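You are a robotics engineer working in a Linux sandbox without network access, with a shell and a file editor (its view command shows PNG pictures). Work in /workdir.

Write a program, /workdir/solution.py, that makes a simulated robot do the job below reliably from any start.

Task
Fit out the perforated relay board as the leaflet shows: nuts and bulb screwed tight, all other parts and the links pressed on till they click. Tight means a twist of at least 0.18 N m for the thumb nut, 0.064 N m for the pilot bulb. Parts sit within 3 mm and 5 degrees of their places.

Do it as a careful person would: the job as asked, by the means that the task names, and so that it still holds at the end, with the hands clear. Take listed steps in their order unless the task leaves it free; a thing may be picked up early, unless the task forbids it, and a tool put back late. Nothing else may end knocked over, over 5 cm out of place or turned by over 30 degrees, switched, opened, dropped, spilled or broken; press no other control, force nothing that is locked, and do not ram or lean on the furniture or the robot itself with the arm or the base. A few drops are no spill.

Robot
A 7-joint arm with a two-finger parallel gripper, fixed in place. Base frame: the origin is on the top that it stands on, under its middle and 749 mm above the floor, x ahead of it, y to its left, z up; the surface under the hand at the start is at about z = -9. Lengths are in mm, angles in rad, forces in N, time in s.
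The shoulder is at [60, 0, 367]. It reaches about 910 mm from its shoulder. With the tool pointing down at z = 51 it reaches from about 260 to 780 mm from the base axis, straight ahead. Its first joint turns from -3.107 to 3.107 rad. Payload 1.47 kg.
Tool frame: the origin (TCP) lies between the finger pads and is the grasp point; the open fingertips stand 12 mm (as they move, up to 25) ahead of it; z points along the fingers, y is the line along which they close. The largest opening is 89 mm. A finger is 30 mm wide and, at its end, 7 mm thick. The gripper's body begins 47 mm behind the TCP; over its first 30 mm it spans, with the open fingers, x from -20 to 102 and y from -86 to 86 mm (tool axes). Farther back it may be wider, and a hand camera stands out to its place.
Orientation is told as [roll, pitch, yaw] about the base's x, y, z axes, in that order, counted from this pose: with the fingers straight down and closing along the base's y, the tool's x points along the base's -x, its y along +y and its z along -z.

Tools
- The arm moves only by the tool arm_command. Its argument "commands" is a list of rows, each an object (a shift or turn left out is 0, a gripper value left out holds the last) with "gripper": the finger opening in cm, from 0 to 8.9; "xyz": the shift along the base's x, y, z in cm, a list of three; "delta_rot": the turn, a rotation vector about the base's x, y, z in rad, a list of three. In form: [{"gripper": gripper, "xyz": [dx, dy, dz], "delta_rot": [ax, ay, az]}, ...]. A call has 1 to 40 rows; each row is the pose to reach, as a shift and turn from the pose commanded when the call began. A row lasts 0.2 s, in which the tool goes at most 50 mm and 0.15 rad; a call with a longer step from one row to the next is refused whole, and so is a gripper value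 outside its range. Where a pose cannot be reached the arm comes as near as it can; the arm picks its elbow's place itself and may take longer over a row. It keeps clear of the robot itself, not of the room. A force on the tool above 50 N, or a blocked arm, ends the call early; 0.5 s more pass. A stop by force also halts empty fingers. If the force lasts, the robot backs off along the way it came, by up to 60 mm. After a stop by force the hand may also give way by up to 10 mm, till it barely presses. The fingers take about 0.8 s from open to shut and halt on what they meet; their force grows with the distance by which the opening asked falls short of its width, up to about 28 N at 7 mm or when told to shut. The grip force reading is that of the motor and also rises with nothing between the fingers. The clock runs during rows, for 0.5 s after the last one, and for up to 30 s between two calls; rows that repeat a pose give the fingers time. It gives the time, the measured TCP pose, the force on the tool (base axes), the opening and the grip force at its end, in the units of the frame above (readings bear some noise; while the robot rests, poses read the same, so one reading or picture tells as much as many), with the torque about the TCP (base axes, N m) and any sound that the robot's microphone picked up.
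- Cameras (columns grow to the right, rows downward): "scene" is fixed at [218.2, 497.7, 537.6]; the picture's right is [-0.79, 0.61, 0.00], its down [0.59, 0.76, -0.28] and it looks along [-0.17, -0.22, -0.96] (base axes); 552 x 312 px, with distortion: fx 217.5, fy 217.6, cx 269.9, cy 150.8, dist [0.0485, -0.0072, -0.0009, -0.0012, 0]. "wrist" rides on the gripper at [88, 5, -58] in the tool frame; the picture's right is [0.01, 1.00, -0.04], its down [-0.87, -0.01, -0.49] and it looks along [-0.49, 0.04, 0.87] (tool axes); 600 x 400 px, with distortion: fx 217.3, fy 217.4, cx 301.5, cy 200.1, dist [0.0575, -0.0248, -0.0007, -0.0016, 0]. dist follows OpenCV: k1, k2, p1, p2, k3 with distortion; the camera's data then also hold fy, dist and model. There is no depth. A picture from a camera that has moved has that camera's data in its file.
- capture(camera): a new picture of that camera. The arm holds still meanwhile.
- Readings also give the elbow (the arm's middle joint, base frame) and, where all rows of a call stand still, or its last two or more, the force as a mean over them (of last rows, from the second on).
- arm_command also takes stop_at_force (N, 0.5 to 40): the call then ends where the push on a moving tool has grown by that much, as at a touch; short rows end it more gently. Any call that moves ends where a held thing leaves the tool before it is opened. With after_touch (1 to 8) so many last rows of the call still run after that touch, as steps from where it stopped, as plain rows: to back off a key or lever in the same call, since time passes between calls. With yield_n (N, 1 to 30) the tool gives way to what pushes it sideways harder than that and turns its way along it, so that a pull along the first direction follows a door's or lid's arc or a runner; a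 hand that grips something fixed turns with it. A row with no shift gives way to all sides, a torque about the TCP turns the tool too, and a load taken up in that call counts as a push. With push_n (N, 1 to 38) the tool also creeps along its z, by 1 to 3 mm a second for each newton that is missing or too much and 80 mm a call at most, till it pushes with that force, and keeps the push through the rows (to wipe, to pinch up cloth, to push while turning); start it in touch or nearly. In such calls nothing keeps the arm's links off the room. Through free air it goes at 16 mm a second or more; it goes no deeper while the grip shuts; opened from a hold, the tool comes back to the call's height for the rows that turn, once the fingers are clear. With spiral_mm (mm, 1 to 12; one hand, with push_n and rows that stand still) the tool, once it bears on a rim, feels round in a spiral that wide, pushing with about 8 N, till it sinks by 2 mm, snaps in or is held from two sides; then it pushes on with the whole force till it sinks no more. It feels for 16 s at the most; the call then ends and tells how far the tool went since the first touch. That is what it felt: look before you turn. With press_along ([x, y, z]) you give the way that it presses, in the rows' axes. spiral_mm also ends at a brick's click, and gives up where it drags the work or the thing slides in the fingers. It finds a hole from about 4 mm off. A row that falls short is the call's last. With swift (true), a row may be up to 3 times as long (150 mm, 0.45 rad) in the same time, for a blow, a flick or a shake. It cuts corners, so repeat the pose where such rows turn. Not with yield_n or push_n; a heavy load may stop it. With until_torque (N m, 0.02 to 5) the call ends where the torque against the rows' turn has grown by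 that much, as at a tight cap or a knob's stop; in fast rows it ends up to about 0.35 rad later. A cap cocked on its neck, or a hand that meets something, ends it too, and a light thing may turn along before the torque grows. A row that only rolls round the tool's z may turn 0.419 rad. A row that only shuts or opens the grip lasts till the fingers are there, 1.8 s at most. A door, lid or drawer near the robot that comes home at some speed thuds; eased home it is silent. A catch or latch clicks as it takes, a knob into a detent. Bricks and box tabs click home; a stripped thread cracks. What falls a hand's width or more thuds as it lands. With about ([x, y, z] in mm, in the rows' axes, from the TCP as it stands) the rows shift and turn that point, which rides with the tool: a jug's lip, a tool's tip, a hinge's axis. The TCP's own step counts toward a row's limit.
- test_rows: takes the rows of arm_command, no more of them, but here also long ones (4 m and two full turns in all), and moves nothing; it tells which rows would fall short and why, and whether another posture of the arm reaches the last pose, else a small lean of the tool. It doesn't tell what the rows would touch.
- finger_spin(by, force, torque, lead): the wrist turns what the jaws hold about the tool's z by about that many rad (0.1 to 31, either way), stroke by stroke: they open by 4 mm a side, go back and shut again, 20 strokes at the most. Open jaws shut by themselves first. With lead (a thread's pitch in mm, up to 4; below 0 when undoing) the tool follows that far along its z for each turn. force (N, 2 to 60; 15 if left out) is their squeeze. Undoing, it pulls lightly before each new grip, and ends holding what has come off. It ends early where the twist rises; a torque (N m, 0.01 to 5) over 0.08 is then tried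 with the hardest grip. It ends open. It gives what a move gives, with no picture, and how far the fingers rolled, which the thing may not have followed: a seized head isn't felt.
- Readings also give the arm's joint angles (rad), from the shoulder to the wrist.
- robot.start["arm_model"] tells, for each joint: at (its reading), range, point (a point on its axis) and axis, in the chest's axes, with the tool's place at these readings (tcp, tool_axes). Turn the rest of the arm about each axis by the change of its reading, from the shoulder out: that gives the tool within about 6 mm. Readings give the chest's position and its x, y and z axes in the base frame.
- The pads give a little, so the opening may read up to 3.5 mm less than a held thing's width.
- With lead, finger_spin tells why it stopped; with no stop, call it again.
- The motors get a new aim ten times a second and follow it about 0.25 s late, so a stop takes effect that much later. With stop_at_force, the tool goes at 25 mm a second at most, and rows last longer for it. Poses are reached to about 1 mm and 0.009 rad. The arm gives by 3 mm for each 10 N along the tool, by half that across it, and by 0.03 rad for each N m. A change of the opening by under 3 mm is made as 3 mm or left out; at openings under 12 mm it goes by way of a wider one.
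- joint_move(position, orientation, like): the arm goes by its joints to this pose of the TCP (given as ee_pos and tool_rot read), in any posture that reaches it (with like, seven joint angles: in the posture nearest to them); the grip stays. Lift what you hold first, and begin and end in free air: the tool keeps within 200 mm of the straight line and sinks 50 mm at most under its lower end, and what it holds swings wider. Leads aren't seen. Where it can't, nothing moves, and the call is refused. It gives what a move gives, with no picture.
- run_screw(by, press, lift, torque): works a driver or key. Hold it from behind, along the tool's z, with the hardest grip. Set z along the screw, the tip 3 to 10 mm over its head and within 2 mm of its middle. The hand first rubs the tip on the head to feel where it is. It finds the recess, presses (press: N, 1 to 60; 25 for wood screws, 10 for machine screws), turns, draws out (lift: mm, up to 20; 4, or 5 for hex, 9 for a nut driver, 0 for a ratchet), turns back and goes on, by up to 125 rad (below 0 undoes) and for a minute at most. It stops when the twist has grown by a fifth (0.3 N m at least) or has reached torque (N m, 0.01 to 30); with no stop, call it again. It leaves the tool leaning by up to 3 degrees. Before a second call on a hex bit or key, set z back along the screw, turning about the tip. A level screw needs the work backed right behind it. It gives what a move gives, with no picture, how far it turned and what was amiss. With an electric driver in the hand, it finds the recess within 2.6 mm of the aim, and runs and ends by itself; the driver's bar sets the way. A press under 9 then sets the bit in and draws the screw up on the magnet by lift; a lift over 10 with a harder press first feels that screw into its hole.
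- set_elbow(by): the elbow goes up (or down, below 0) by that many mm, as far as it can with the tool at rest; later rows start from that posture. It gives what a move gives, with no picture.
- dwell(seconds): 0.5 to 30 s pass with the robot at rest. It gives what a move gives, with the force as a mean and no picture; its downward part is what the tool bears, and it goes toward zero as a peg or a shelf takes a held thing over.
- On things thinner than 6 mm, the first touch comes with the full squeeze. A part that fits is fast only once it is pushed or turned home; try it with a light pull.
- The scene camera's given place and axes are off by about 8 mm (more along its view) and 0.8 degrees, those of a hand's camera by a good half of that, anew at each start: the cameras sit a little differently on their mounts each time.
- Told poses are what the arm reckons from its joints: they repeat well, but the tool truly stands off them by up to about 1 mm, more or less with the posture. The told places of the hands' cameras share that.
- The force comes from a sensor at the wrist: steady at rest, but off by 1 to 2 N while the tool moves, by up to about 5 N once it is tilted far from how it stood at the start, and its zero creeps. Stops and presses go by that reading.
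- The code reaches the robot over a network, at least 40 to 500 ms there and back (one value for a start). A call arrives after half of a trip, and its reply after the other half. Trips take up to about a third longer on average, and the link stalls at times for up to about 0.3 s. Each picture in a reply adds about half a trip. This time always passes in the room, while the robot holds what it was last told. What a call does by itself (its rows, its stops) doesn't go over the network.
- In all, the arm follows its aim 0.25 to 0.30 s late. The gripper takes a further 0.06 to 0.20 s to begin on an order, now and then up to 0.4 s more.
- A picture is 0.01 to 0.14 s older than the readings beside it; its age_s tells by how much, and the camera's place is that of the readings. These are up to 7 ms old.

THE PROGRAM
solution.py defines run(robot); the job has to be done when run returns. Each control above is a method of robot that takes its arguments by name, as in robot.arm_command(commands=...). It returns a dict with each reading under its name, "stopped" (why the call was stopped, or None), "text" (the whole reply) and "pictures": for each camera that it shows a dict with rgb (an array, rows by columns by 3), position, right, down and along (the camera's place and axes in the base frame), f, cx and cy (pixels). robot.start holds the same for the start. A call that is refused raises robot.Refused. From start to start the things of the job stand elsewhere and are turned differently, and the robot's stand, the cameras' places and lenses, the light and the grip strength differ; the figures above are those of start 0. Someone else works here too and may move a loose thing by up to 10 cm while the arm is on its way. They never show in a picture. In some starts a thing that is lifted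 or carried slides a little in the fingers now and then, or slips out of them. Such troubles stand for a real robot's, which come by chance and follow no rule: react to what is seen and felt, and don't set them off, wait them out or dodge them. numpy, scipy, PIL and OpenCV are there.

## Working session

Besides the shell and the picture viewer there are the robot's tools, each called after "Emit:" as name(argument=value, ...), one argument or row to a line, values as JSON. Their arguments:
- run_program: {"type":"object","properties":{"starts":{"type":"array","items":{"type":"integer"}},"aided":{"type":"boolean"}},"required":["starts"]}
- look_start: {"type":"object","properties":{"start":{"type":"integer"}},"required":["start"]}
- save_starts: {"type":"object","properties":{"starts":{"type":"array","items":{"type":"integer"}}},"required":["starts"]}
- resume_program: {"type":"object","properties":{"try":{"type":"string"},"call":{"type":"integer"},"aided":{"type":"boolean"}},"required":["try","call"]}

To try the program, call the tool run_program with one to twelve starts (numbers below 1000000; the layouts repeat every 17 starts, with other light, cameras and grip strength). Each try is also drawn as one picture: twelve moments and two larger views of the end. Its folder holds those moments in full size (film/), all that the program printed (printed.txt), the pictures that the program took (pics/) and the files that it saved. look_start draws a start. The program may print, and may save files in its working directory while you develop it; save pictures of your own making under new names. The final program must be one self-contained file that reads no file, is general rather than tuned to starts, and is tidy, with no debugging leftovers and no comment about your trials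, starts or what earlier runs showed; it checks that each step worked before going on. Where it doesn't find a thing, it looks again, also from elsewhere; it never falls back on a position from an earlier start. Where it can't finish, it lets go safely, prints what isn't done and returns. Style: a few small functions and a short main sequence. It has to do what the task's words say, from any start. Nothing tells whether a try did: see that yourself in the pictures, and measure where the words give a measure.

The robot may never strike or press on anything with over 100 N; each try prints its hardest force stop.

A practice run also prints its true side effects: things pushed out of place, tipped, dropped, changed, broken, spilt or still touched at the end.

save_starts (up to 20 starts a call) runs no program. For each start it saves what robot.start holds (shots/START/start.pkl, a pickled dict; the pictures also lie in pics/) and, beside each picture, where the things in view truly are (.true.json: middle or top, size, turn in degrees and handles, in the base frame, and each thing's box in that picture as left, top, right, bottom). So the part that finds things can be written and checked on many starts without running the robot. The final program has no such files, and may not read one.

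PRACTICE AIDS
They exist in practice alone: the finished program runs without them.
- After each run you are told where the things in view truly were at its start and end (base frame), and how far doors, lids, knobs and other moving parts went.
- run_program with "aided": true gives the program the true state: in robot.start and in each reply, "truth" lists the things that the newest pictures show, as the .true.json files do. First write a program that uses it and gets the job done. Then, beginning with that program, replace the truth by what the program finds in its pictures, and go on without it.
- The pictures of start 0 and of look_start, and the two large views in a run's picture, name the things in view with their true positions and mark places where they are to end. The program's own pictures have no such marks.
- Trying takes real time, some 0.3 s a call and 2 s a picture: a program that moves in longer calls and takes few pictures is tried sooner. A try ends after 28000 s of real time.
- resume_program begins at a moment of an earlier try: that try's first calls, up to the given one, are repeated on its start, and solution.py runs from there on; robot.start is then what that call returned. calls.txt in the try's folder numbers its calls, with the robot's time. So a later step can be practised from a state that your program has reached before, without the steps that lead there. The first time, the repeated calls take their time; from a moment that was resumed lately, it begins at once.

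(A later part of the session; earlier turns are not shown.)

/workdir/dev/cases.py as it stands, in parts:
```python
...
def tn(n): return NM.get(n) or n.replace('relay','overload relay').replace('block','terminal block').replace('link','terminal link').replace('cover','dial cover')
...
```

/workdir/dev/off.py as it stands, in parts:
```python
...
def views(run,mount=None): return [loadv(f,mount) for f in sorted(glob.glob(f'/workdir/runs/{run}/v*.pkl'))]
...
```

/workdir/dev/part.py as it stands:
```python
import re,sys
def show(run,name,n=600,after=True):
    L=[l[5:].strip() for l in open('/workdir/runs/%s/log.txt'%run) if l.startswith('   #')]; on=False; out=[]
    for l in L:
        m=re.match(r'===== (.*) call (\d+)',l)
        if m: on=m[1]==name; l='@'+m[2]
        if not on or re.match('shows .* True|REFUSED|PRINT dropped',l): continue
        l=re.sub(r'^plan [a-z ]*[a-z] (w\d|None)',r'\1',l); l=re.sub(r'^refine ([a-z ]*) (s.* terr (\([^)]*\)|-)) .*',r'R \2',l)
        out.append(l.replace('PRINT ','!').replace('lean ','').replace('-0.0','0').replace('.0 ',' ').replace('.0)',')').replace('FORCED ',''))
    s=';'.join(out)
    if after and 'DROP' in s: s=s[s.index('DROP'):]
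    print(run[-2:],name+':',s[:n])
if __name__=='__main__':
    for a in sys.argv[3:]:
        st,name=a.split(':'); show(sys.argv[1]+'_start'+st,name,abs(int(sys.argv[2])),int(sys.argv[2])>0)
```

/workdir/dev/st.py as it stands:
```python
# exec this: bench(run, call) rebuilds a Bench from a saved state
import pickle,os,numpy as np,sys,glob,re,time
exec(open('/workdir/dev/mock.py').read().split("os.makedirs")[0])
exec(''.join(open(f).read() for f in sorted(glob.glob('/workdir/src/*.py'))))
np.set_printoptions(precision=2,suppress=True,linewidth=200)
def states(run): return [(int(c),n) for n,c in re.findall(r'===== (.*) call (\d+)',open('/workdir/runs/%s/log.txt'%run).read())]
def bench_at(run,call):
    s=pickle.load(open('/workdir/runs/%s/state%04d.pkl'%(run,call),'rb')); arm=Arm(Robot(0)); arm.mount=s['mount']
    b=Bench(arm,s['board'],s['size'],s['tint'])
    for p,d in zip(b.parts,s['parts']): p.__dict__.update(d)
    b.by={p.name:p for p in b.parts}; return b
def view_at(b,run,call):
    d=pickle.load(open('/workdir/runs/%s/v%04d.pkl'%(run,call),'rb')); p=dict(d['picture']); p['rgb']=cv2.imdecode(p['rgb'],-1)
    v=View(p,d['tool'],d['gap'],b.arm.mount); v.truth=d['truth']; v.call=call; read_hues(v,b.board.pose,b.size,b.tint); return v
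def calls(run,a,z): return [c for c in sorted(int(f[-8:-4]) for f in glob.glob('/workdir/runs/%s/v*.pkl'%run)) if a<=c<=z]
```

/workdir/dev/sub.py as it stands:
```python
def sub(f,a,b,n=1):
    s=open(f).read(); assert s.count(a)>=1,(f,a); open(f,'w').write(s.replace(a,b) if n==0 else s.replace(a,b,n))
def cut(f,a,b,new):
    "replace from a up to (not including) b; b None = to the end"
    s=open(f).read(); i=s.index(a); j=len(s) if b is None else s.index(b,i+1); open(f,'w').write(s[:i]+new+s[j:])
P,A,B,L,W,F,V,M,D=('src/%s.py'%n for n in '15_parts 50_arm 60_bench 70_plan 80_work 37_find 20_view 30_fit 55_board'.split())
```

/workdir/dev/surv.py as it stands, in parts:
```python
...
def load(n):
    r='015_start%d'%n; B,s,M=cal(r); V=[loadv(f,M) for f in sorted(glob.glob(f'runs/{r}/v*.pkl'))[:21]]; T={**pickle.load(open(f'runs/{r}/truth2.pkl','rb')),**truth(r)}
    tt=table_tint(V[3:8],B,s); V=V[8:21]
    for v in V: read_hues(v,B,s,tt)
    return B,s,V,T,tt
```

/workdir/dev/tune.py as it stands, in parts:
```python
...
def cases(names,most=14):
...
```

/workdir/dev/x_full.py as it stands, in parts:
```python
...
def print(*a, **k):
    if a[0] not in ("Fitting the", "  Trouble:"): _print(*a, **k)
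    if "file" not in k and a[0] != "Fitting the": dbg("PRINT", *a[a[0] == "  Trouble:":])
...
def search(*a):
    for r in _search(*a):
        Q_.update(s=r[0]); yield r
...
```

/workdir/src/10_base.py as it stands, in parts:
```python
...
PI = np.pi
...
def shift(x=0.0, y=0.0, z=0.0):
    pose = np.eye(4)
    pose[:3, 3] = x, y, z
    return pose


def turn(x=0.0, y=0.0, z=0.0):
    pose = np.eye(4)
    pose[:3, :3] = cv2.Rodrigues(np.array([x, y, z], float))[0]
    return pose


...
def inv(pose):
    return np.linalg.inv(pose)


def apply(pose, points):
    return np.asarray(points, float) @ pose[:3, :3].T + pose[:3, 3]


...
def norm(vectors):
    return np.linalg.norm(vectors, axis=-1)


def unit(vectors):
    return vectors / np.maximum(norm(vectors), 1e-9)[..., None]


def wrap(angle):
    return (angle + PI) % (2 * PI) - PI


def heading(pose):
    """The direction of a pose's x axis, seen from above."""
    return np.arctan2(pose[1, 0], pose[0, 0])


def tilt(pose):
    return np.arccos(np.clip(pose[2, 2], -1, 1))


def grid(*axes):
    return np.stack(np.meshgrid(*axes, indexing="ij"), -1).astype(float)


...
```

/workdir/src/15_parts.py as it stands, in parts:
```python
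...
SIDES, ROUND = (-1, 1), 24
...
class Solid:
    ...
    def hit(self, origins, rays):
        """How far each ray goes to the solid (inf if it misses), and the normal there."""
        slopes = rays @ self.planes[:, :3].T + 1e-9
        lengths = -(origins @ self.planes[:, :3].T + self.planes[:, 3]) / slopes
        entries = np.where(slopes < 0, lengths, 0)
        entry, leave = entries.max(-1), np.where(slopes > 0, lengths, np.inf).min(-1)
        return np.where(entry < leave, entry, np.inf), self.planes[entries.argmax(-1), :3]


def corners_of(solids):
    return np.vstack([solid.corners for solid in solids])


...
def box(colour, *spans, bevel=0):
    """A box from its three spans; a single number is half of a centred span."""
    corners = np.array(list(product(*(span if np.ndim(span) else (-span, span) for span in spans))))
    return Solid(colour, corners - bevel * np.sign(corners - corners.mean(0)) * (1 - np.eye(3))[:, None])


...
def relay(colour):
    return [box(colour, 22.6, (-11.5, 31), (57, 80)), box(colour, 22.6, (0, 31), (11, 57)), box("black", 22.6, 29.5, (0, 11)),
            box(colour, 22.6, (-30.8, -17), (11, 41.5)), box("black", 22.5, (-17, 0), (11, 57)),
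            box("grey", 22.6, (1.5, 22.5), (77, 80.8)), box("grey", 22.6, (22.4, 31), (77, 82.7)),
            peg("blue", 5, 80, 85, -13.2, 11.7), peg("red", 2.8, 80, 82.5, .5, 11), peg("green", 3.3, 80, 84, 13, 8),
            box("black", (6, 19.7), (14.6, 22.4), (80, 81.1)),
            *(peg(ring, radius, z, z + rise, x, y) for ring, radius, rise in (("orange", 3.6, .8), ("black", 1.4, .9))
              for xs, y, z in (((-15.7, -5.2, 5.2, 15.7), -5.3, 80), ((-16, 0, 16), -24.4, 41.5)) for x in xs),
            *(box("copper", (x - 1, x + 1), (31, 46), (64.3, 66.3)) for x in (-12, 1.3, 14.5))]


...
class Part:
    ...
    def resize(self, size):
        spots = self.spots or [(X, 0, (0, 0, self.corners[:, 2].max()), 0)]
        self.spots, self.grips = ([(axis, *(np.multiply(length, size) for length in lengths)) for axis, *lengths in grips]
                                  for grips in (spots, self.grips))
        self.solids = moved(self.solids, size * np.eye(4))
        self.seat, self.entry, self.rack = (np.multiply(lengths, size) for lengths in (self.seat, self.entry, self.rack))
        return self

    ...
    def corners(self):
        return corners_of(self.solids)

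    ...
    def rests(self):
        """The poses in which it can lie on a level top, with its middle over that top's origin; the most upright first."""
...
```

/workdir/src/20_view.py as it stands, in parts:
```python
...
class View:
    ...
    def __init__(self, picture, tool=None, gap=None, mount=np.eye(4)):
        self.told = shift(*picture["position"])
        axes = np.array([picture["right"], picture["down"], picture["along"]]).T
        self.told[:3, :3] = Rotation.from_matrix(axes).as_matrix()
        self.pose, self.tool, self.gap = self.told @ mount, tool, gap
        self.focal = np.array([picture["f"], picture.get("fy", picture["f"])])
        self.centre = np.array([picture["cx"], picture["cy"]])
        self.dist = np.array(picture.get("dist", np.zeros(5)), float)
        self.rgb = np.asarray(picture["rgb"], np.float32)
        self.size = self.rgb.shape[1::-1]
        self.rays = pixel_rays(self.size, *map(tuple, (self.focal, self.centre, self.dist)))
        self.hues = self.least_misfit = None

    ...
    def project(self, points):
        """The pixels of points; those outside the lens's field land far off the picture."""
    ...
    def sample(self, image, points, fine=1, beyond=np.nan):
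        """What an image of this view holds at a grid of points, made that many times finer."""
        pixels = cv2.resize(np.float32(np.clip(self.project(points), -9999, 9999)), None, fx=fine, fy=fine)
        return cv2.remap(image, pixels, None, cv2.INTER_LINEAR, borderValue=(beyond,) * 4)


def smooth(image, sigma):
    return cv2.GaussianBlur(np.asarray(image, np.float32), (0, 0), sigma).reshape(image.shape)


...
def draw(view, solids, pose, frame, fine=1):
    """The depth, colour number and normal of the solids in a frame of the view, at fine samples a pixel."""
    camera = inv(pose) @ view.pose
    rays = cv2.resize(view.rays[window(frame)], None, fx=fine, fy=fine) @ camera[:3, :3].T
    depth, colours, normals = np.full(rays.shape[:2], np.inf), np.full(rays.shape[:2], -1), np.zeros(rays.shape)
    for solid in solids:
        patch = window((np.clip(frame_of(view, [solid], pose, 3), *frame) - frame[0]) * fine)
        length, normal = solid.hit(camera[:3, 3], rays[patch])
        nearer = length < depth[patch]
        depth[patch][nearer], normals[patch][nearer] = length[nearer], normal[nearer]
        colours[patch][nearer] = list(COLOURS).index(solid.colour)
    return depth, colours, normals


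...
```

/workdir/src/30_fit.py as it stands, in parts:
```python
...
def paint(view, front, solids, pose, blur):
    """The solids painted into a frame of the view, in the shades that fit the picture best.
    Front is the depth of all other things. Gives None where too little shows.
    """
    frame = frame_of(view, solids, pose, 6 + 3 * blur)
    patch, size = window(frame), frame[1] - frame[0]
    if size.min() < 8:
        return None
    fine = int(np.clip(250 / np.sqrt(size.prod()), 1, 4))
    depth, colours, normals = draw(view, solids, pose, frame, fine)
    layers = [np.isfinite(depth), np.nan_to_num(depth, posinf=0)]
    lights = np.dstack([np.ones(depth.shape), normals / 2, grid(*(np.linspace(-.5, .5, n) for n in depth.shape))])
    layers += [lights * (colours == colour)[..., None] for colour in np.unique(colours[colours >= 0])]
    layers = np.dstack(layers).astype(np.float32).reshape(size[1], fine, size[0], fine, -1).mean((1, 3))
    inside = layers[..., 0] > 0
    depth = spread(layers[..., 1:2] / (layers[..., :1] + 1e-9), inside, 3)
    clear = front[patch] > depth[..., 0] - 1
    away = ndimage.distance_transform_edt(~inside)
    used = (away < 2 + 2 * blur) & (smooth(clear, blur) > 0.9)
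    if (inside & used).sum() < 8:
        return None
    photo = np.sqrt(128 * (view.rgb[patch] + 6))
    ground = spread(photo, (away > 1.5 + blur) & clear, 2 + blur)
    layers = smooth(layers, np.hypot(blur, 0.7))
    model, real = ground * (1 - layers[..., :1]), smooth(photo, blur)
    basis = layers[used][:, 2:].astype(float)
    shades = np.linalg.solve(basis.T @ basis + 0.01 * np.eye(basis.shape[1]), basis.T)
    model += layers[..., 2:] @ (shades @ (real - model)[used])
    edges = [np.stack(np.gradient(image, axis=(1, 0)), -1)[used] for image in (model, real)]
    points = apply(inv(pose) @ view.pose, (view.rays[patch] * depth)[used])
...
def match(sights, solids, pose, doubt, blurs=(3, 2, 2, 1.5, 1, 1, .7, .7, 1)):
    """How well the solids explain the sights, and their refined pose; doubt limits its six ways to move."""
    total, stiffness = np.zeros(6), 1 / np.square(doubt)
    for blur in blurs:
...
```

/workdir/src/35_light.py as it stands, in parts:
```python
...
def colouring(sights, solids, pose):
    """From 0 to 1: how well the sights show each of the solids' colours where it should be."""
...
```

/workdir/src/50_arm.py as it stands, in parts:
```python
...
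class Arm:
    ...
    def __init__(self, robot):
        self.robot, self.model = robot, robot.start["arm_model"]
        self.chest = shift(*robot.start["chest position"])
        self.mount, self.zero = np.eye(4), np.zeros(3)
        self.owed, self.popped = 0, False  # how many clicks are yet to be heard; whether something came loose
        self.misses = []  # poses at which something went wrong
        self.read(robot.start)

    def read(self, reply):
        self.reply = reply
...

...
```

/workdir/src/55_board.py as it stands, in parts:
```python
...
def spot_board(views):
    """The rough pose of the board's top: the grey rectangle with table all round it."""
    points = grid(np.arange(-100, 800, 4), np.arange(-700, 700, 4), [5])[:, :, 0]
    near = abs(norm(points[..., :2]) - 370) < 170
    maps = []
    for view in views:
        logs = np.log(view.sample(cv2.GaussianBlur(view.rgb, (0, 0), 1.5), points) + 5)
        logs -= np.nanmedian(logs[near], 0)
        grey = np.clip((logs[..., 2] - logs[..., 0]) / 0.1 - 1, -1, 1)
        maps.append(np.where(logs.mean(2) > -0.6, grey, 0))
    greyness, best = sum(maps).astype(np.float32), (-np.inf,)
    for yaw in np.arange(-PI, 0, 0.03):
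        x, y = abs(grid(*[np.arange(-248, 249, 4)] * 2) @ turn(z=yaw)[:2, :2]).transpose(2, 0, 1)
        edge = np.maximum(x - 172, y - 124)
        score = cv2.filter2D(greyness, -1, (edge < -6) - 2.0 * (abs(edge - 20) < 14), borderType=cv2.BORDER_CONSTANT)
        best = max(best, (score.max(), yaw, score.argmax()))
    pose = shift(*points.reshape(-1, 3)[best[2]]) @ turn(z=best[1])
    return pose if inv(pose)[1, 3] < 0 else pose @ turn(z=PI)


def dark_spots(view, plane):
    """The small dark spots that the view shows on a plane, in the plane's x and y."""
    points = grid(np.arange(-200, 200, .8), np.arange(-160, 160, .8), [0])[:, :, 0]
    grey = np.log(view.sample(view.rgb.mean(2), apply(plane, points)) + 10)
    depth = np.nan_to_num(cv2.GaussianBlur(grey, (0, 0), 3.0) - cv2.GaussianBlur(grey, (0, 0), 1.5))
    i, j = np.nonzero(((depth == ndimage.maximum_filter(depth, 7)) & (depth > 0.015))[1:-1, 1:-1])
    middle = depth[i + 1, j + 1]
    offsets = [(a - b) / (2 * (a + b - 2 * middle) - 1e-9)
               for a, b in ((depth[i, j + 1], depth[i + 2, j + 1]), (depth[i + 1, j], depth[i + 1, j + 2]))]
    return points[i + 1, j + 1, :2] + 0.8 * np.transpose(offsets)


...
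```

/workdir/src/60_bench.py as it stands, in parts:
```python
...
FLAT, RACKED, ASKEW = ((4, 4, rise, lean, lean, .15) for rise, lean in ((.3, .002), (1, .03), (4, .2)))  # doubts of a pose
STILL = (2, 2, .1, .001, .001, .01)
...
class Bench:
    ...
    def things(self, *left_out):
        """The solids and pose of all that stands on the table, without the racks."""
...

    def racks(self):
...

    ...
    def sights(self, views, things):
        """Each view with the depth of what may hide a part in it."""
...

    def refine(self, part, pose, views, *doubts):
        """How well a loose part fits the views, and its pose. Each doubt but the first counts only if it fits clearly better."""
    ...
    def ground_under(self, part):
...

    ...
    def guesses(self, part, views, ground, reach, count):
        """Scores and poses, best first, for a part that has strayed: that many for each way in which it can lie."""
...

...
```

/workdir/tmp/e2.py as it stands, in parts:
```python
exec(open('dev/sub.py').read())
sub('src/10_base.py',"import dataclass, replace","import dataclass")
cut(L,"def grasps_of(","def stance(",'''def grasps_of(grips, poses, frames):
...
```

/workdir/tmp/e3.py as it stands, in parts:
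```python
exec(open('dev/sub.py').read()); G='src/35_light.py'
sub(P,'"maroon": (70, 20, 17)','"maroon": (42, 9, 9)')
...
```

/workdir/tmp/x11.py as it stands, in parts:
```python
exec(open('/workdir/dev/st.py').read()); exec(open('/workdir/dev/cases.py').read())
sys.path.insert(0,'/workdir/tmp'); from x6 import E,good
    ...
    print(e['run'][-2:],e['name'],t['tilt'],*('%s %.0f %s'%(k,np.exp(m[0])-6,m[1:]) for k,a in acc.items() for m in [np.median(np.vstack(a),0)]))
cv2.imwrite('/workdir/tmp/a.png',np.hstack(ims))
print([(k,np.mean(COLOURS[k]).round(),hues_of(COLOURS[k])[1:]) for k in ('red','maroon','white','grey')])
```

```bash
cd /workdir && export OMP_NUM_THREADS=1 OPENBLAS_NUM_THREADS=1 && cat > tmp/x12.py <<'E'
exec(open('/workdir/dev/st.py').read())
res={}; rng=np.random.default_rng(0)
for r in sorted(glob.glob('/workdir/runs/023_*'))[int(sys.argv[1])::2]:
    run=os.path.basename(r); S=states(run); seen=set()
    for (c,name),(z,_) in zip(S,S[1:]+[(9999,0)]):
        if name in seen: continue
        seen.add(name); b=bench_at(run,c); p=b.by[name]
        L=open(r+'/log.txt').read(); g=next((int(m[1]) for m in re.finditer(r'\n(\d+) [^\n]* g0.0 ',L) if int(m[1])>c),None)
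        if g is None or g>z: continue
        cs=calls(run,c,g); views=[view_at(b,run,k) for k in cs]
        q,pose=b.refine(p,p.pose,views[-4:-1],FLAT if not p.rack[3] else RACKED)
        row=[int(run[9:]),q]
        for P in (pose,shift(*turn(z=rng.uniform(0,7))[:3,0]*45)@pose):
            q,f=b.refine(p,P,views[-1:],STILL); row+=[q,norm((f-P)[:3,3])]
        res.setdefault(name,[]).append(row)
pickle.dump(res,open('/workdir/tmp/col%s.pkl'%sys.argv[1],'wb'))
E
python3 tmp/x12.py 0 & python3 tmp/x12.py 1; wait; python3 - <<'E'
import pickle,numpy as np
R=[pickle.load(open('/workdir/tmp/col%d.pkl'%k,'rb')) for k in (0,1)]
ok=lambda q,d:(q==0)|(q>.15)&(d<3.5)
for n in R[0]:
    a=np.array(R[0][n]+R[1].get(n,[])); print(n.ljust(13),'confirm',np.sort(a[:,1])[:2].round(2),'shows',np.sort(a[:,2])[:2].round(2),'d',a[:,3].max().round(1),'alarm',a[~ok(a[:,2],a[:,3]),0],'missed',a[ok(a[:,4],a[:,5]),4].round(2))
E
```

```text
rail          confirm [0.59 0.59] shows [0.44 0.51] d 0.5 alarm [] missed [0.2  0.39]
left nut      confirm [0.53 0.65] shows [0.1  0.44] d 1.0 alarm [85.] missed [0.23]
right nut     confirm [0.09 0.66] shows [0.05 0.21] d 0.8 alarm [98.] missed []
grey relay    confirm [0.48 0.5 ] shows [0.46 0.54] d 0.4 alarm [] missed []
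blue relay    confirm [0.48 0.49] shows [0.59 0.65] d 0.5 alarm [] missed []
grey block    confirm [0.59 0.61] shows [0.45 0.47] d 0.8 alarm [] missed []
blue block    confirm [0.74 0.77] shows [0.79 0.8 ] d 0.5 alarm [] missed []
green block   confirm [0.66 0.71] shows [0.66 0.74] d 0.8 alarm [] missed [0.25]
red cover     confirm [0.73 0.77] shows [0.75 0.76] d 1.0 alarm [] missed [0.   0.22 0.19 0.16 0.16 0.22]
white cover   confirm [0.47 0.54] shows [0.33 0.48] d 0.8 alarm [] missed [0.16 0.   0.18 0.19 0.26 0.23 0.2 ]
blue link     confirm [0.74 0.78] shows [0.31 0.38] d 1.1 alarm [] missed [0.21 0.15 0.19 0.25 0.15 0.23 0.25]
yellow link   confirm [0.47 0.58] shows [0.27 0.33] d 1.6 alarm [] missed [0.23 0.18]
red link      confirm [0.68 0.71] shows [0.31 0.41] d 0.6 alarm [] missed [0.17 0.25 0.25 0.27]
green link    confirm [0.7  0.72] shows [0.39 0.47] d 0.7 alarm [] missed [0.22 0.16 0.27]
fuse base     confirm [0.44 0.48] shows [0.41 0.42] d 1.1 alarm [] missed [0.15]
breaker       confirm [0.68 0.69] shows [0.67 0.7 ] d 1.0 alarm [] missed []
switch        confirm [0.67 0.68] shows [0.68 0.74] d 0.8 alarm [] missed [0.22]
lampholder    confirm [0.56 0.76] shows [0.52 0.72] d 0.5 alarm [] missed []
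bulb          confirm [0.39 0.39] shows [0.37 0.54] d 1.1 alarm [] missed []
fuse carrier  confirm [0.59 0.78] shows [0.57 0.59] d 1.0 alarm [] missed [0.23 0.15 0.18]
```

```bash
cd /workdir && cat tmp/t24.py; tail -3 runs/023_start94/log.txt | cut -c1-200; cat runs/023_start94/printed.txt | tail -5; tail -3 runs/023_start94/calls.txt
```

```text
# offline survey on a full run's views
exec(open('/workdir/dev/off.py').read())
NM={'rail':'mounting rail','left nut':'thumb nut','right nut':'thumb nut','breaker':'safety breaker','switch':'surface switch','lampholder':'batten lampholder','bulb':'pilot bulb'}
def tn(n): return NM.get(n) or n.replace('relay','overload relay').replace('block','terminal block').replace('link','terminal link').replace('cover','dial cover')
_s=search; SC=[]
def search(*a):
    for r in _s(*a): SC.append(r[0]); yield r
for run in sys.argv[1:]:
    fs=sorted(glob.glob(f'runs/{run}/state*.pkl'))
    st=pickle.load(open(fs[0],'rb')); b=Bench(None,st['board'],st['size'],st['tint'])
    allv=sorted(glob.glob(f'runs/{run}/v*.pkl')); V=[loadv(f) for f in allv if f[-8:]<=fs[0][-8:]][-17:]
    T=[t for f in allv for t in pickle.load(open(f,'rb'))['truth'] or []]
    for v in V: read_hues(v,b.board.pose,b.size,b.tint)
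    b.overview=lambda:V; t0=time.time(); SC.clear(); b.survey(); out=[]
    for part in b.parts:
        e=min([norm((t['centre']-apply(part.pose,(part.corners.min(0)+part.corners.max(0))/2))[:2]) for t in T if t['name']==tn(part.name)],default=-1)
        out.append('%.0f'%e)
    print(run,'%.0fs'%(time.time()-t0),' '.join(out),np.sort(SC[-24:])[::-1][:4],flush=True)
   # refine blue block s0.77 q0.81 d1.4 terr (0.4 -0.3 -0.4 0.5 0.0) (320.4 -298.6 -6.9)
   # refine grey block s0.82 q0.67 d1.2 terr (0.6 -0.2 -0.4 0.6 0.0) (271.2 -345.5 -6.8)
   # refine fuse base s0.57 q0.73 d1.2 terr (-0.2 0.1 -0.3 -0.6 0.0) (408.9 268.8 -7.1)
66 98.7 s capture
67 100.3 s joint_move
68 100.4 s capture
```

```bash
cd /workdir && export OMP_NUM_THREADS=1 OPENBLAS_NUM_THREADS=1 && cat > tmp/x13.py <<'E'
exec(open('/workdir/dev/st.py').read())
res=[]; rng=np.random.default_rng(0)
for r in sorted(glob.glob('/workdir/runs/023_*'))[int(sys.argv[1])::2]:
    run=os.path.basename(r); S=states(run); seen=set()
    for (c,name),(z,_) in zip(S,S[1:]+[(9999,0)]):
        if name in seen: continue
        seen.add(name); b=bench_at(run,c); p=b.by[name]
        L=open(r+'/log.txt').read(); g=next((int(m[1]) for m in re.finditer(r'\n(\d+) [^\n]* g0.0 ',L) if int(m[1])>c),None)
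        if g is None or g>z: continue
        cs=calls(run,c,g); views=[view_at(b,run,k) for k in cs[-4:]]
        q,pose=b.refine(p,p.pose,views[-4:-1],FLAT if not p.rack[3] else RACKED)
        if q<.3 or (run[9:],name)==('85','left nut'): continue
        s=b.sights(views[-1:],b.things(p)+b.racks())
        for k,P in enumerate((pose,shift(*turn(z=rng.uniform(0,7))[:3,0]*45)@pose)):
            q,f=match(s,p.solids,P,STILL); pa=paint(*s[0],p.solids,f,1)
            if pa is None: continue
            drawn,seen_=pa[2]
            res.append((k,q,norm((f-P)[:3,3]),colouring(s,p.solids,f),np.mean(seen_**2),np.mean((seen_-drawn)**2),int(run[9:]),b.parts.index(p)))
pickle.dump(res,open('/workdir/tmp/col%s.pkl'%sys.argv[1],'wb'))
E
python3 tmp/x13.py 0 & python3 tmp/x13.py 1; wait; python3 - <<'E'
import pickle,numpy as np
np.set_printoptions(precision=2,suppress=True,linewidth=200)
a=np.array(sum((pickle.load(open('/workdir/tmp/col%d.pkl'%k,'rb')) for k in (0,1)),[])); P,N=a[a[:,0]==0],a[(a[:,0]==1)&(a[:,2]<3.5)]
for i,n in ((3,'c'),(4,'edge energy')): print(n,np.percentile(P[:,i],[0,1,5,50]),np.percentile(N[N[:,1]>.3,i],[50,90,97,100]))
for e in (0,.3,1,2):
  for fl in (.1,.35,1):
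    f=lambda A:(A[:,4]-A[:,5])/(A[:,4]+e)*np.clip(A[:,3]/.55,fl,1)
    print(e,fl,np.sort(f(P))[:5],np.sort(f(N))[-8:],'median change %.2f'%np.median(f(P)/P[:,1]))
E
```

```text
c [0.08 0.16 0.29 0.67] [0.04 0.07 0.2  0.47]
edge energy [ 2.87  4.25  6.13 14.7 ] [ 2.23  9.94 15.31 17.15]
0 0.1 [0.11 0.11 0.26 0.27 0.33] [0.07 0.07 0.08 0.09 0.12 0.13 0.26 0.39] median change 1.00
0 0.35 [0.21 0.27 0.31 0.31 0.33] [0.24 0.24 0.25 0.26 0.26 0.26 0.26 0.39] median change 1.00
0 1 [0.47 0.51 0.53 0.54 0.54] [0.65 0.66 0.68 0.69 0.72 0.75 0.75 0.75] median change 1.00
0.3 0.1 [0.1  0.11 0.25 0.27 0.31] [0.07 0.07 0.07 0.09 0.12 0.13 0.25 0.38] median change 0.97
0.3 0.35 [0.21 0.27 0.3  0.31 0.31] [0.23 0.23 0.24 0.25 0.25 0.25 0.25 0.38] median change 0.97
0.3 1 [0.46 0.48 0.49 0.51 0.52] [0.6  0.61 0.66 0.66 0.67 0.71 0.71 0.73] median change 0.98
1 0.1 [0.1  0.11 0.25 0.25 0.27] [0.06 0.06 0.06 0.09 0.12 0.12 0.23 0.36] median change 0.92
1 0.35 [0.2  0.25 0.27 0.29 0.29] [0.19 0.21 0.22 0.22 0.22 0.23 0.24 0.36] median change 0.92
1 1 [0.4  0.45 0.45 0.46 0.47] [0.5  0.56 0.56 0.59 0.63 0.63 0.64 0.69] median change 0.94
2 0.1 [0.1  0.1  0.23 0.24 0.24] [0.05 0.05 0.06 0.08 0.11 0.11 0.21 0.34] median change 0.85
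2 0.35 [0.19 0.23 0.23 0.25 0.25] [0.17 0.18 0.19 0.19 0.21 0.21 0.22 0.34] median change 0.85
2 1 [0.32 0.38 0.4  0.4  0.42] [0.45 0.46 0.5  0.51 0.54 0.54 0.6  0.64] median change 0.88
```

```bash
cd /workdir && export OMP_NUM_THREADS=1 OPENBLAS_NUM_THREADS=1 && cat > tmp/e5.py <<'E'
exec(open('dev/sub.py').read()); G='src/35_light.py'
cut(P,"        slopes = rays @","def corners_of",'''        normals, shape = np.float32(self.planes[:, :3]), np.broadcast(origins, rays).shape
        slopes = normals @ np.float32(rays).reshape(-1, 3).T + 1e-9
        lengths = np.float32(-normals @ origins.reshape(-1, 3).T - self.planes[:, 3:]) / slopes
        leave = np.where(slopes > 0, lengths, np.inf).min(0)
        lengths *= slopes < 0
        entry = lengths.max(0)
        return np.where(entry < leave, entry, np.inf).reshape(shape[:-1]), normals[lengths.argmax(0)].reshape(shape)


''')
sub('src/10_base.py',"    return np.linalg.norm(vectors, axis=-1)",'''    return np.sqrt(np.einsum("...i,...i", vectors, vectors))''')
sub(V,"np.zeros(rays.shape)\n","np.zeros(rays.shape, np.float32)\n")
sub(V,'''np.asarray(picture["rgb"], np.float32)''','''np.asarray(picture["rgb"], np.uint8)''')
sub(M,"    layers = [np.isfinite(depth), np.nan_to_num(depth, posinf=0)]\n    lights = np.dstack([np.ones(depth.shape), normals / 2, grid(*(np.linspace(-.5, .5, n) for n in depth.shape))])\n",
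"    layers = [np.isfinite(depth), np.float32(np.nan_to_num(depth, posinf=0))]\n    lights = np.float32(np.dstack([np.ones(depth.shape), normals / 2, grid(*(np.linspace(-.5, .5, n) for n in depth.shape))]))\n")
sub(M,"np.dstack(layers).astype(np.float32).reshape(size[1], fine, size[0], fine, -1).mean((1, 3))","np.dstack(layers).reshape(size[1], fine, size[0], fine, -1).mean(1).mean(2)")
sub(M,"(view.rgb[patch] + 6)","(np.float32(view.rgb[patch]) + 6)")
sub(D,"cv2.GaussianBlur(view.rgb, (0, 0), 1.5)","smooth(view.rgb, 1.5)")
sub(D,"cv2.GaussianBlur(grey, (0, 0), 3.0) - cv2.GaussianBlur(grey, (0, 0), 1.5)","smooth(grey, 3) - smooth(grey, 1.5)")
E
python3 tmp/e5.py; grep -n "\.rgb" src/*.py | cut -c1-170; sed -i 's/V\[0\].size)/V[0].size,V[0].hues.dtype,V[0].least_misfit.dtype)/' tmp/x14.py; python3 tmp/x14.py 023_start91; python3 -c "
import pickle; p=pickle.load(open('/workdir/shots/12/start.pkl','rb'))['pictures']['wrist']['rgb']; print(type(p),p.dtype,p.max())"
```

```text
src/20_view.py:24:        self.rgb = np.asarray(picture["rgb"], np.uint8)
src/20_view.py:25:        self.size = self.rgb.shape[1::-1]
src/30_fit.py:27:    photo = np.sqrt(128 * (np.float32(view.rgb[patch]) + 6))
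src/35_light.py:32:    grey, perforated = np.log(view.rgb.mean(2, keepdims=True) + 6), (abs(places) < PITCH * (HOLES / 2 - 1)).all(2)
src/35_light.py:43:        logs = np.log(smooth(view.rgb, 2) + 6)
src/35_light.py:63:    light = (np.log(smooth(view.rgb, 2) + 6) - ground)[2::4, 2::4]
src/35_light.py:67:    view.hues = hues_of((smooth(view.rgb, 0.6) + 6) / np.exp(light) - 6)
src/55_board.py:10:        logs = np.log(view.sample(smooth(view.rgb, 1.5), points) + 5)
src/55_board.py:27:    grey = np.log(view.sample(view.rgb.mean(2), apply(plane, points)) + 10)
start (101, 101)
views (261, 261) (600, 400) float32 float32
end (325, 263)
[0.0, 0.0, 0.0, 0.0, 0.0, 0.0, 0.0, 0.0, 0.0, 0.0, 0.0, 0.1, 0.5, 0.6, 0.0, 0.0, 0.0, 0.0, 0.0, 0.0]
<remap> 7942 12.4 12.4
misfit 5168 6.0 6.2
hit 38988 5.6 8.3
project 58344 5.4 7.1
<built-in method numpy._core._multiarray_umath.c_e 15842 3.8 3.8
draw 3686 3.4 15.4
<method 'take' of 'numpy.ndarray' objects> 16196 3.2 3.2
evidence 180 3.0 36.3
unit 9361 2.5 6.6
<method 'reduce' of 'numpy.ufunc' objects> 281640 2.2 2.2
<class 'numpy.ndarray'> uint8 214
```

```bash
cd /workdir && export OMP_NUM_THREADS=1 OPENBLAS_NUM_THREADS=1 && cat > tmp/x15.py <<'E'
exec(open('/workdir/dev/st.py').read()); exec(open('/workdir/dev/cases.py').read())
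C=pickle.load(open('/workdir/tmp/cases022.pkl','rb')); ims=[]
want={('70','rail'),('83','grey relay'),('84','grey relay'),('75','grey block'),('84','grey block'),('68','left nut'),('78','left nut'),('84','right nut'),('84','left nut')}
for c in C:
    if (c['run'][-2:],c['name']) not in want: continue
    b=bench_at(c['run'],c['call']); p=b.by[c['name']]; t=c['truth']; V=[view_at(b,c['run'],k) for k in c['far']]
    g=b.guesses(p,V,b.ground_under(p),(170,170),3); m=np.array(t['centre'],float) if t else p.pose[:3,3]
    print(len(ims),c['run'][-2:],c['name'],c['call'],t and (apply(inv(b.table),m).round(),t['tilt']),'from last %.0f'%norm((m-p.pose[:3,3])[:2]),*('| s%.2f t%.0f d%.0f'%(s,np.degrees(tilt(P)),norm(apply(P,p.middle)-m)) for s,P in g[:5]))
    v=min(V,key=lambda v:norm(v.project(m)-v.centre)); h=int(v.focal[0]*.6); x,y=np.int32(np.clip(v.project(m),0,v.size)); im=cv2.copyMakeBorder(np.uint8(255*(v.rgb/255)**.75)[...,::-1],h,h,h,h,0)[y:y+2*h,x:x+2*h]
    im=cv2.resize(im,(300,300)); cv2.putText(im,str(len(ims)),(3,18),0,.6,(0,255,255),2); ims.append(im)
ims+=[ims[0]*0]*(-len(ims)%5); cv2.imwrite('/workdir/tmp/a.png',np.vstack([np.hstack(ims[k:k+5]) for k in range(0,len(ims),5)]))
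E
python3 tmp/x15.py; python3 dev/part.py 022 500 "70:rail" "84:grey relay" "83:grey relay" "75:grey block" "68:left nut"
```

```text
0 68 left nut 147 (array([119., 200.,  12.]), 90) from last 268 | s0.51 t0 d263 | s0.50 t0 d173 | s0.50 t0 d248 | s0.34 t54 d345 | s0.32 t54 d331
1 70 rail 102 (array([257.,  34.,  15.]), 122) from last 1 | s0.59 t180 d6 | s0.53 t180 d159 | s0.48 t180 d166 | s0.37 t0 d108 | s0.31 t0 d116
2 75 grey block 639 (array([ 32., 101.,  27.]), 96) from last 76 | s0.77 t90 d81 | s0.73 t180 d91 | s0.72 t90 d91 | s0.72 t116 d83 | s0.70 t0 d76
3 78 left nut 170 (array([-312.,  142.,   93.]), 49) from last 174 | s0.73 t0 d188 | s0.73 t0 d162 | s0.67 t0 d205 | s0.55 t54 d190 | s0.50 t90 d186
4 83 grey relay 447 (array([-218.,   56.,   28.]), 90) from last 22 | s0.62 t90 d42 | s0.61 t90 d46 | s0.58 t132 d95 | s0.50 t90 d99 | s0.49 t90 d92
5 84 left nut 172 (array([  69., -207.,   10.]), 49) from last 306 | s0.50 t0 d303 | s0.46 t0 d279 | s0.42 t0 d247 | s0.33 t54 d172 | s0.32 t54 d202
6 84 right nut 423 (array([ -432., -1977.,  -727.]), 90) from last 2002 | s0.67 t0 d2214 | s0.65 t0 d2116 | s0.65 t0 d2190 | s0.52 t54 d2211 | s0.50 t90 d2225
7 84 grey relay 704 (array([-63., 169.,  52.]), 153) from last 37 | s0.60 t132 d65 | s0.47 t132 d46 | s0.45 t117 d52 | s0.42 t165 d26 | s0.42 t90 d42
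8 84 grey block 1593 (array([236., 274.,   9.]), 88) from last 311 | s0.74 t90 d287 | s0.72 t90 d244 | s0.70 t180 d250 | s0.68 t90 d304 | s0.68 t116 d280
70 rail: @69;R s0.33 q0.69 d1.9 terr (-0.5 0 0.4 0.3 0);w36 2 0 o0 s7.0;EVENT left the tool 87;!it has slipped out of the fingers;@89;X q0.16 t160 (-6.7 0.6 9.3 0 122);X q0.14 t9 (106.8 122.3 -4.4 178.4 122);X q0.04 t180 (173.6 -68.4 -6.8 -94 122);X q08 t5 (36.2 -7.4 5.9 5.4 122);NOTFOUND rail;X q0.19 t160 (-5.9 27 11.9 179.6 122);X q0.07 t180 (239.8 -69.1 -5.2 -94.2 122);X q03 t180 (405.2 42.5 -7 -173.1 122);X q-0.10 t8 (36.2 -6.8 5.7 5.3 122);NOTFOUND rail;!it is not to be found;@221;X q0.18 t154 (-6.5
84 grey relay: DROP (-149 89 181);seated rail q0.45 off (-0.3 0.5 -1.9) terr (0.4 -0.5 -0.4 0 0);@693;X q04 t132 (-4 64.3 -10.3 113 153);X q02 t117 (20.5 2.5 16.4 54.3 153);X q0.06 t86 (-25.5 12.5 33.3 101.5 153);X q0.03 t91 (22.2 98.4 1.4 -150.9 153);NOTFOUND grey relay;X q0.02 t156 (7.7 67.3 0.6 -60.5 153);X q0.11 t84 (-208.8 113.9 -1.4 29.1 153);X q05 t90 (-26 65.7 3.6 -65.2 129);X q0.04 t91 (27.6 116.8 -6.1 -120.2 129);NOTFOUND grey relay;!it is not to be found;seated rail q0.43 off (-0.3 0.3 -1.6) terr (0
83 grey relay: DROP (-134 72 168);seated rail q0.50 off (-0.2 -0.1 0.2) terr (-0.7 0.8 0.7 0.2 0);@434;X q05 t90 (-15 10.5 5.9 79.2 90);X q0.00 t90 (-69.6 6 -2 -44.8 90);X q0.04 t2 (-78.3 -23.2 -29.2 156.8 90);X q0.02 t165 (-130 -28.9 -27.6 -23.1 90);NOTFOUND grey relay;X q02 t166 (-19.8 3.8 -3.3 -12.3 90);X q0.04 t92 (-44.8 3.3 -0.9 87.9 90);X q0.02 t93 (-46.8 -3.1 2.7 85.8 90);X q0.04 t73 (-111.2 5.6 -17.1 -113 90);NOTFOUND grey relay;!it is not to be found;seated rail q0.48 off (0 0 0.5) terr (-0.9 0.7 0.7 
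75 grey block: DROP (110 54 107);@630;X q0.10 t116 (-59.7 46.2 -14.6 -9 96);X q0.21 t73 (5.6 -2 2.4 -66 96);X q0.16 t3 (-31.5 44.5 -16.3 -2.8 96);X q0.31 t12 (-30.1 40.7 -15.7 -2.8 96);w15 12 6 o1 s7.0;!it is not in the fingers as it should be;@672;X q0.28 t13 (-29.8 42.4 -11 -0.1 96);X q0.27 t7 (-14 40.3 -13.4 -4.1 96);X q0.21 t75 (5.4 -1.3 1.7 -55.8 96);X q0.23 t10 (-28.6 40.9 -14.3 -1.1 96);NOTFOUND grey block;X q0.29 t13 (-28.5 40.9 -16.1 -3.3 96);X q0.17 t13 (8.1 34.5 -15.7 85.8 96);X q0.17 t180 (205.3 13
68 left nut: @108;R s0.96 q0.64 d0.9 terr (-0.3 -0.3 1.1 0 0);w26 18 18 o3 s7.0;EVENT thud 135;!it has slipped out of the fingers;@137;X q0.27 t67 (428.4 -157.1 -16.7 0 0);X q0.14 t72 (51.2 132.8 -16.6 0 90);X q0.05 t90 (85.1 247.5 -16.5 0 90);X q0.22 t100 -;NOTFOUND left nut;X q0.23 t101 (49.8 122.4 -18.4 0 90);X q0.18 t54 -;X q0.31 t90 (54.9 129 -17.7 0 90);X q0.22 t61 -;w26 30 60 o22 s7.0;!it is not in the fingers as it should be;@256;X q0.21 t54 (357.5 -159.2 -17.9 0 0);X q0.17 t13 -;X q0.19 t90 (110.8 1
```

View /workdir/tmp/a.png

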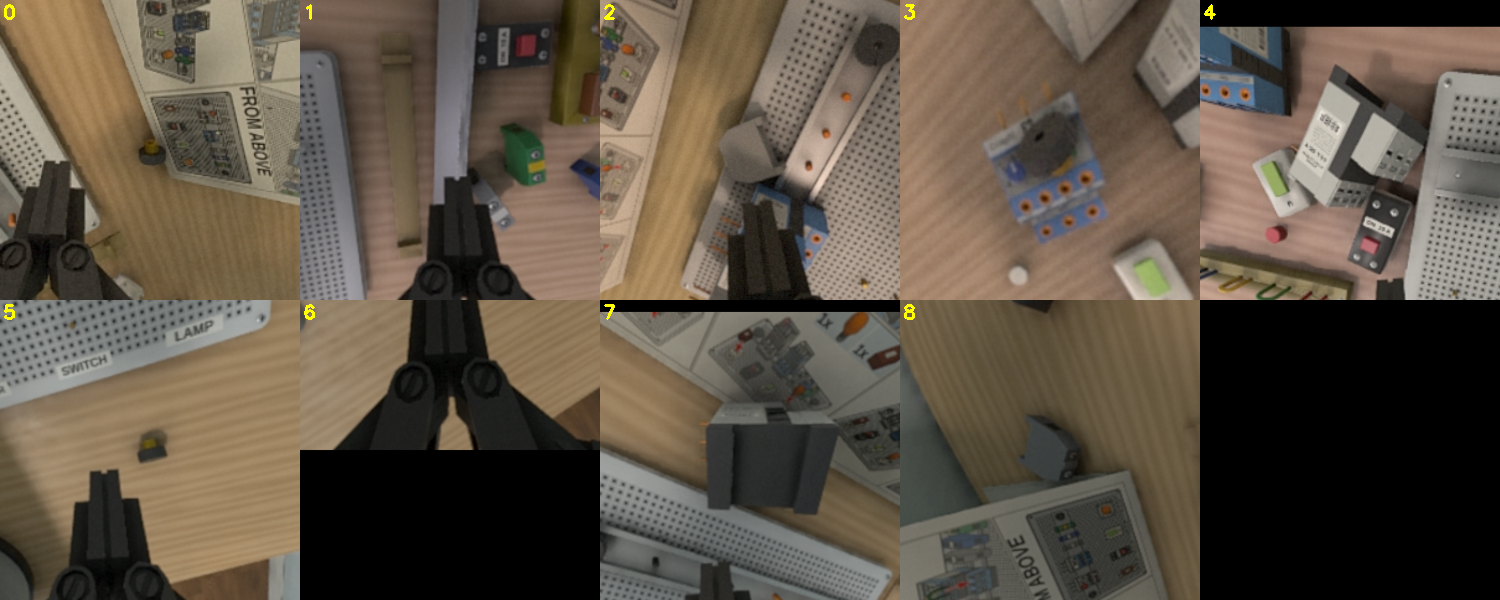

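```bash
cd /workdir && export OMP_NUM_THREADS=1 OPENBLAS_NUM_THREADS=1 && cat > tmp/x16.py <<'E'
exec(open('/workdir/dev/st.py').read())
def best_view(run,b,F,a,z):
    best=(-1,0)
    for c in calls(run,a,z):
        d=pickle.load(open('/workdir/runs/%s/v%04d.pkl'%(run,c),'rb'))['picture']; w=np.array(d['position'])-F[:3,3]
        if -unit(w)@d['along']>.62: best=max(best,((unit(w)@F[:3,2])/norm(w),c))
    return view_at(b,run,best[1])
rows=[]
for run in ('023_start90','023_start97','023_start87'):
    S=dict((n,c) for c,n in states(run)[::-1]); row=[]
    for name in ('grey relay','blue relay'):
        b=bench_at(run,S[name]); p=b.by[name]
        for yaw,d in ((PI/2,22.6),(-PI/2,22.6),(PI,31)):
            F=p.pose@turn(z=yaw)@shift(0,-d*b.size,42*b.size)@turn(x=PI/2); v=best_view(run,b,F,10,S[name]+16)
            pts=apply(F,b.size*grid(np.arange(-40,40,1/3),np.arange(48,-48,-1/3),[0])[:,:,0].swapaxes(0,1))
            im=np.uint8(255*(np.nan_to_num(v.sample(np.float32(v.rgb),pts))/255)**.75)[...,::-1].copy()
            for x in range(0,240,30): cv2.line(im,(x,0),(x,8 if x!=120 else 20),(0,255,255),1)
            for y in range(0,90,10): cv2.line(im,(0,(90-y)*3),(8 if y%50 else 20,(90-y)*3),(0,255,255),1)
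            row.append(im)
    rows.append(np.hstack(row))
cv2.imwrite('/workdir/tmp/a.png',np.vstack(rows))
E
python3 tmp/x16.py
```

```text
(no output)
```

View /workdir/tmp/a.png

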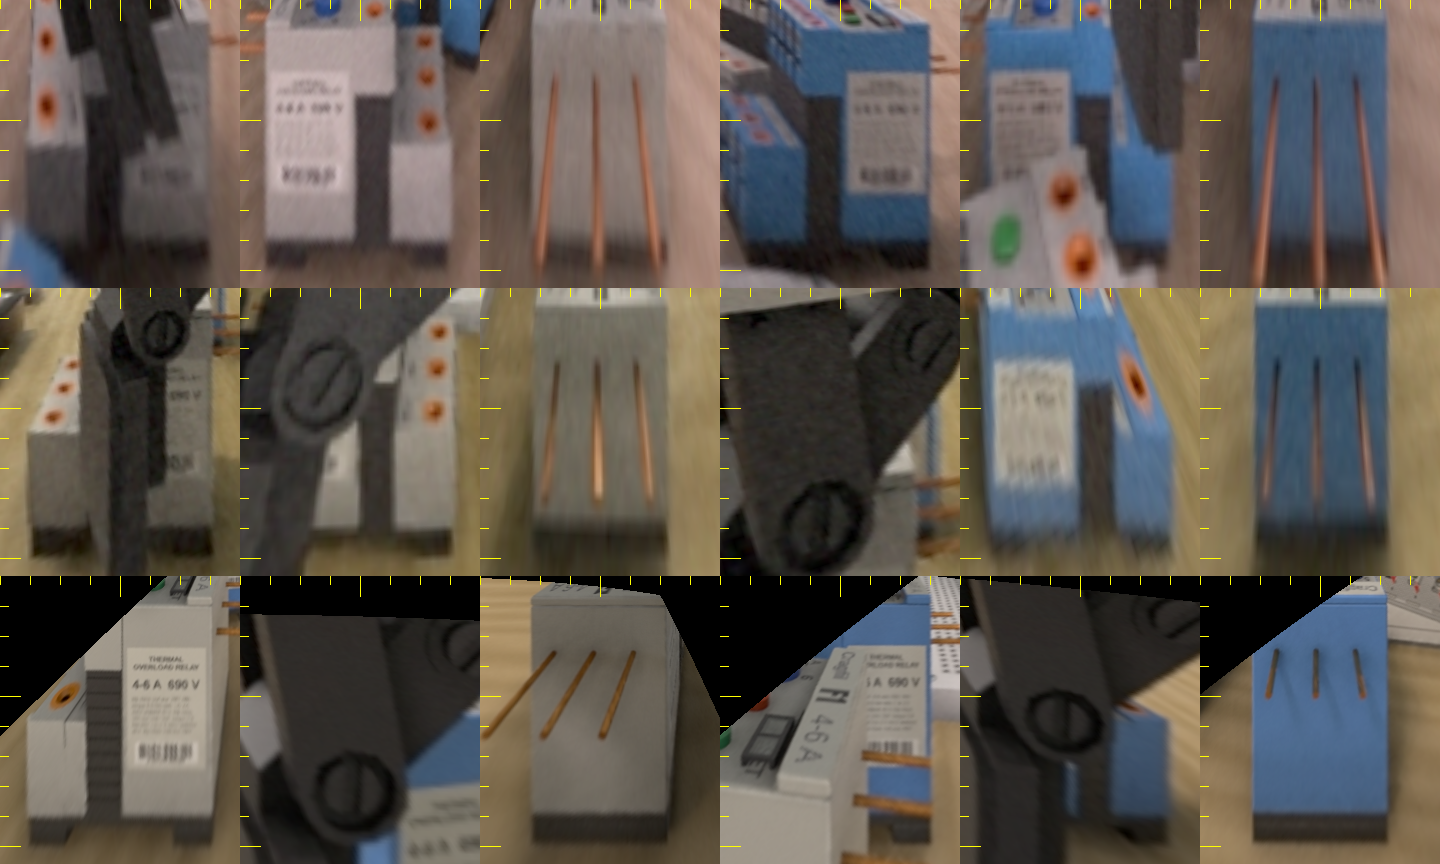

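```bash
cd /workdir && export OMP_NUM_THREADS=1 OPENBLAS_NUM_THREADS=1 && cat > tmp/x17.py <<'E'
exec(open('/workdir/dev/st.py').read()); exec(open('/workdir/dev/cases.py').read())
name=sys.argv[1]; out=[]
for r in sorted(glob.glob('/workdir/runs/023_*')):
    run=os.path.basename(r); S=dict((n,c) for c,n in states(run)[::-1])
    if name not in S: continue
    c=S[name]; b=bench_at(run,c); p=b.by[name]; g=next(int(m[1]) for m in re.finditer(r'\n(\d+) [^\n]* g0.0 ',open(r+'/log.txt').read()) if int(m[1])>c)
    V=[view_at(b,run,k) for k in calls(run,c,g)[-4:-1]]; q,P=b.refine(p,p.pose,V,FLAT)
    s,_=next(search(b.sights(V,b.things(p,b.board)),p.solids,p.rests[0],2*PI,b.ground_under(p),(16,16)))
    t=[t for v in V for t in v.truth if t['name']==tn(name)][0]
    out.append((q,s,*(t['centre']-apply(P,(p.corners.min(0)+p.corners.max(0))/2))@P[:3,:3],np.degrees(wrap(np.radians(t['yaw'])-heading(P)))))
print(name,np.mean(out,0),np.std(out,0),np.min(out,0)[:2])
E
(python3 tmp/x17.py "grey relay" & python3 tmp/x17.py "blue relay"; wait)
cat > tmp/e6.py <<'E'
exec(open('dev/sub.py').read())
cut(P,"    return [box(colour, 22.6, (-11.5, 31), (57, 80))",'''            box("grey", 22.6, (1.5''','''    return [box(colour, 22.6, (-11.5, 31), (58, 80)), box(colour, 22.6, (1, 31), (9.5, 58)), box("black", 22.6, 30.5, (7, 9.5)),
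            box(colour, 22.6, (-30.8, -11), (9.5, 41.5)), box("black", 22.5, (-11, 1), (9.5, 58)),
            *(box("black", 22.6, (side * 18, side * 30.5), (0, 7)) for side in SIDES), box("steel", 22.7, (2.5, 29), (25.5, 66)),
''')
E
python3 tmp/e6.py; (python3 tmp/x17.py "grey relay" & python3 tmp/x17.py "blue relay"; wait)
```

```text
grey relay [ 0.55  0.59 -0.08  0.16 -0.18  0.12] [0.04 0.04 0.56 0.43 0.37 0.34] [0.48 0.52]
blue relay [ 0.53  0.56 -0.22  0.15 -0.16  0.06] [0.04 0.04 0.58 0.44 0.34 0.41] [0.48 0.46]
grey relay [ 0.61  0.62 -0.08  0.33 -0.16  0.08] [0.06 0.04 0.54 0.42 0.36 0.36] [0.52 0.57]
blue relay [ 0.64  0.6  -0.22  0.28 -0.15  0.06] [0.04 0.04 0.52 0.43 0.32 0.36] [0.56 0.51]
```

```bash
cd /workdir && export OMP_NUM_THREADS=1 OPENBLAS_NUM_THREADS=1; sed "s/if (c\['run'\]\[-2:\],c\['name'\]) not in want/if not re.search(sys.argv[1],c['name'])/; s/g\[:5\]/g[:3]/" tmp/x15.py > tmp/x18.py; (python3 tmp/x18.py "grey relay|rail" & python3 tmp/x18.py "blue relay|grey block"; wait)
```

```text
0 68 blue relay 884 (array([-20.,  76.,  63.]), 82) from last 46 | s0.76 t90 d9 | s0.75 t132 d11 | s0.49 t132 d54
1 68 grey block 1045 (array([331.,  23.,   7.]), 90) from last 234 | s0.71 t90 d231 | s0.70 t116 d234 | s0.69 t0 d267
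2 69 blue relay 395 (array([-42., 110.,  64.]), 8) from last 52 | s0.54 t0 d8 | s0.51 t90 d13 | s0.50 t132 d19
3 72 grey block 565 (array([230., -41.,  25.]), 169) from last 147 | s0.78 t180 d8 | s0.77 t90 d161 | s0.74 t90 d16
4 74 blue relay 380 (array([ 31., 147.,  31.]), 77) from last 37 | s0.51 t132 d20 | s0.50 t90 d22 | s0.48 t90 d54
5 75 grey block 639 (array([ 32., 101.,  27.]), 96) from last 76 | s0.77 t90 d81 | s0.73 t180 d91 | s0.72 t90 d91
6 78 blue relay 761 (array([-315.,  136.,   43.]), 0) from last 7 | s0.62 t0 d0 | s0.49 t132 d7 | s0.43 t90 d24
7 81 blue relay 332 (array([-277.,   99.,   32.]), 77) from last 54 | s0.50 t76 d2 | s0.46 t90 d18 | s0.41 t154 d37
8 83 grey block 1316 (array([377.,  26.,  17.]), 63) from last 24 | s0.86 t90 d11 | s0.79 t116 d7 | s0.76 t180 d8
9 84 grey block 1593 (array([236., 274.,   9.]), 88) from last 311 | s0.74 t90 d287 | s0.72 t90 d244 | s0.70 t180 d250
0 70 rail 102 (array([257.,  34.,  15.]), 122) from last 1 | s0.59 t180 d6 | s0.53 t180 d159 | s0.48 t180 d166
1 72 grey relay 453 (array([-101.,   42.,   64.]), 8) from last 58 | s0.54 t90 d89 | s0.53 t90 d20 | s0.49 t90 d38
2 75 grey relay 402 (array([-109.,   30.,   58.]), 143) from last 34 | s0.72 t132 d6 | s0.66 t90 d16 | s0.66 t90 d57
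3 78 rail 102 (array([19., 51., 23.]), 0) from last 14 | s0.84 t180 d12 | s0.77 t0 d4 | s0.70 t180 d178
4 78 grey relay 415 (array([-240.,  137.,   23.]), 90) from last 64 | s0.60 t90 d24 | s0.59 t132 d103 | s0.54 t90 d107
5 81 rail 101 (array([111.,  53.,  25.]), 2) from last 2 | s0.85 t180 d6 | s0.84 t0 d6 | s0.69 t180 d171
6 83 grey relay 447 (array([-218.,   56.,   28.]), 90) from last 22 | s0.63 t90 d53 | s0.59 t132 d92 | s0.56 t90 d47
7 84 rail 106 (array([26., 55., 23.]), 0) from last 0 | s0.84 t0 d4 | s0.83 t180 d46 | s0.66 t180 d128
8 84 grey relay 704 (array([-63., 169.,  52.]), 153) from last 37 | s0.59 t132 d66 | s0.46 t117 d47 | s0.46 t132 d71
```

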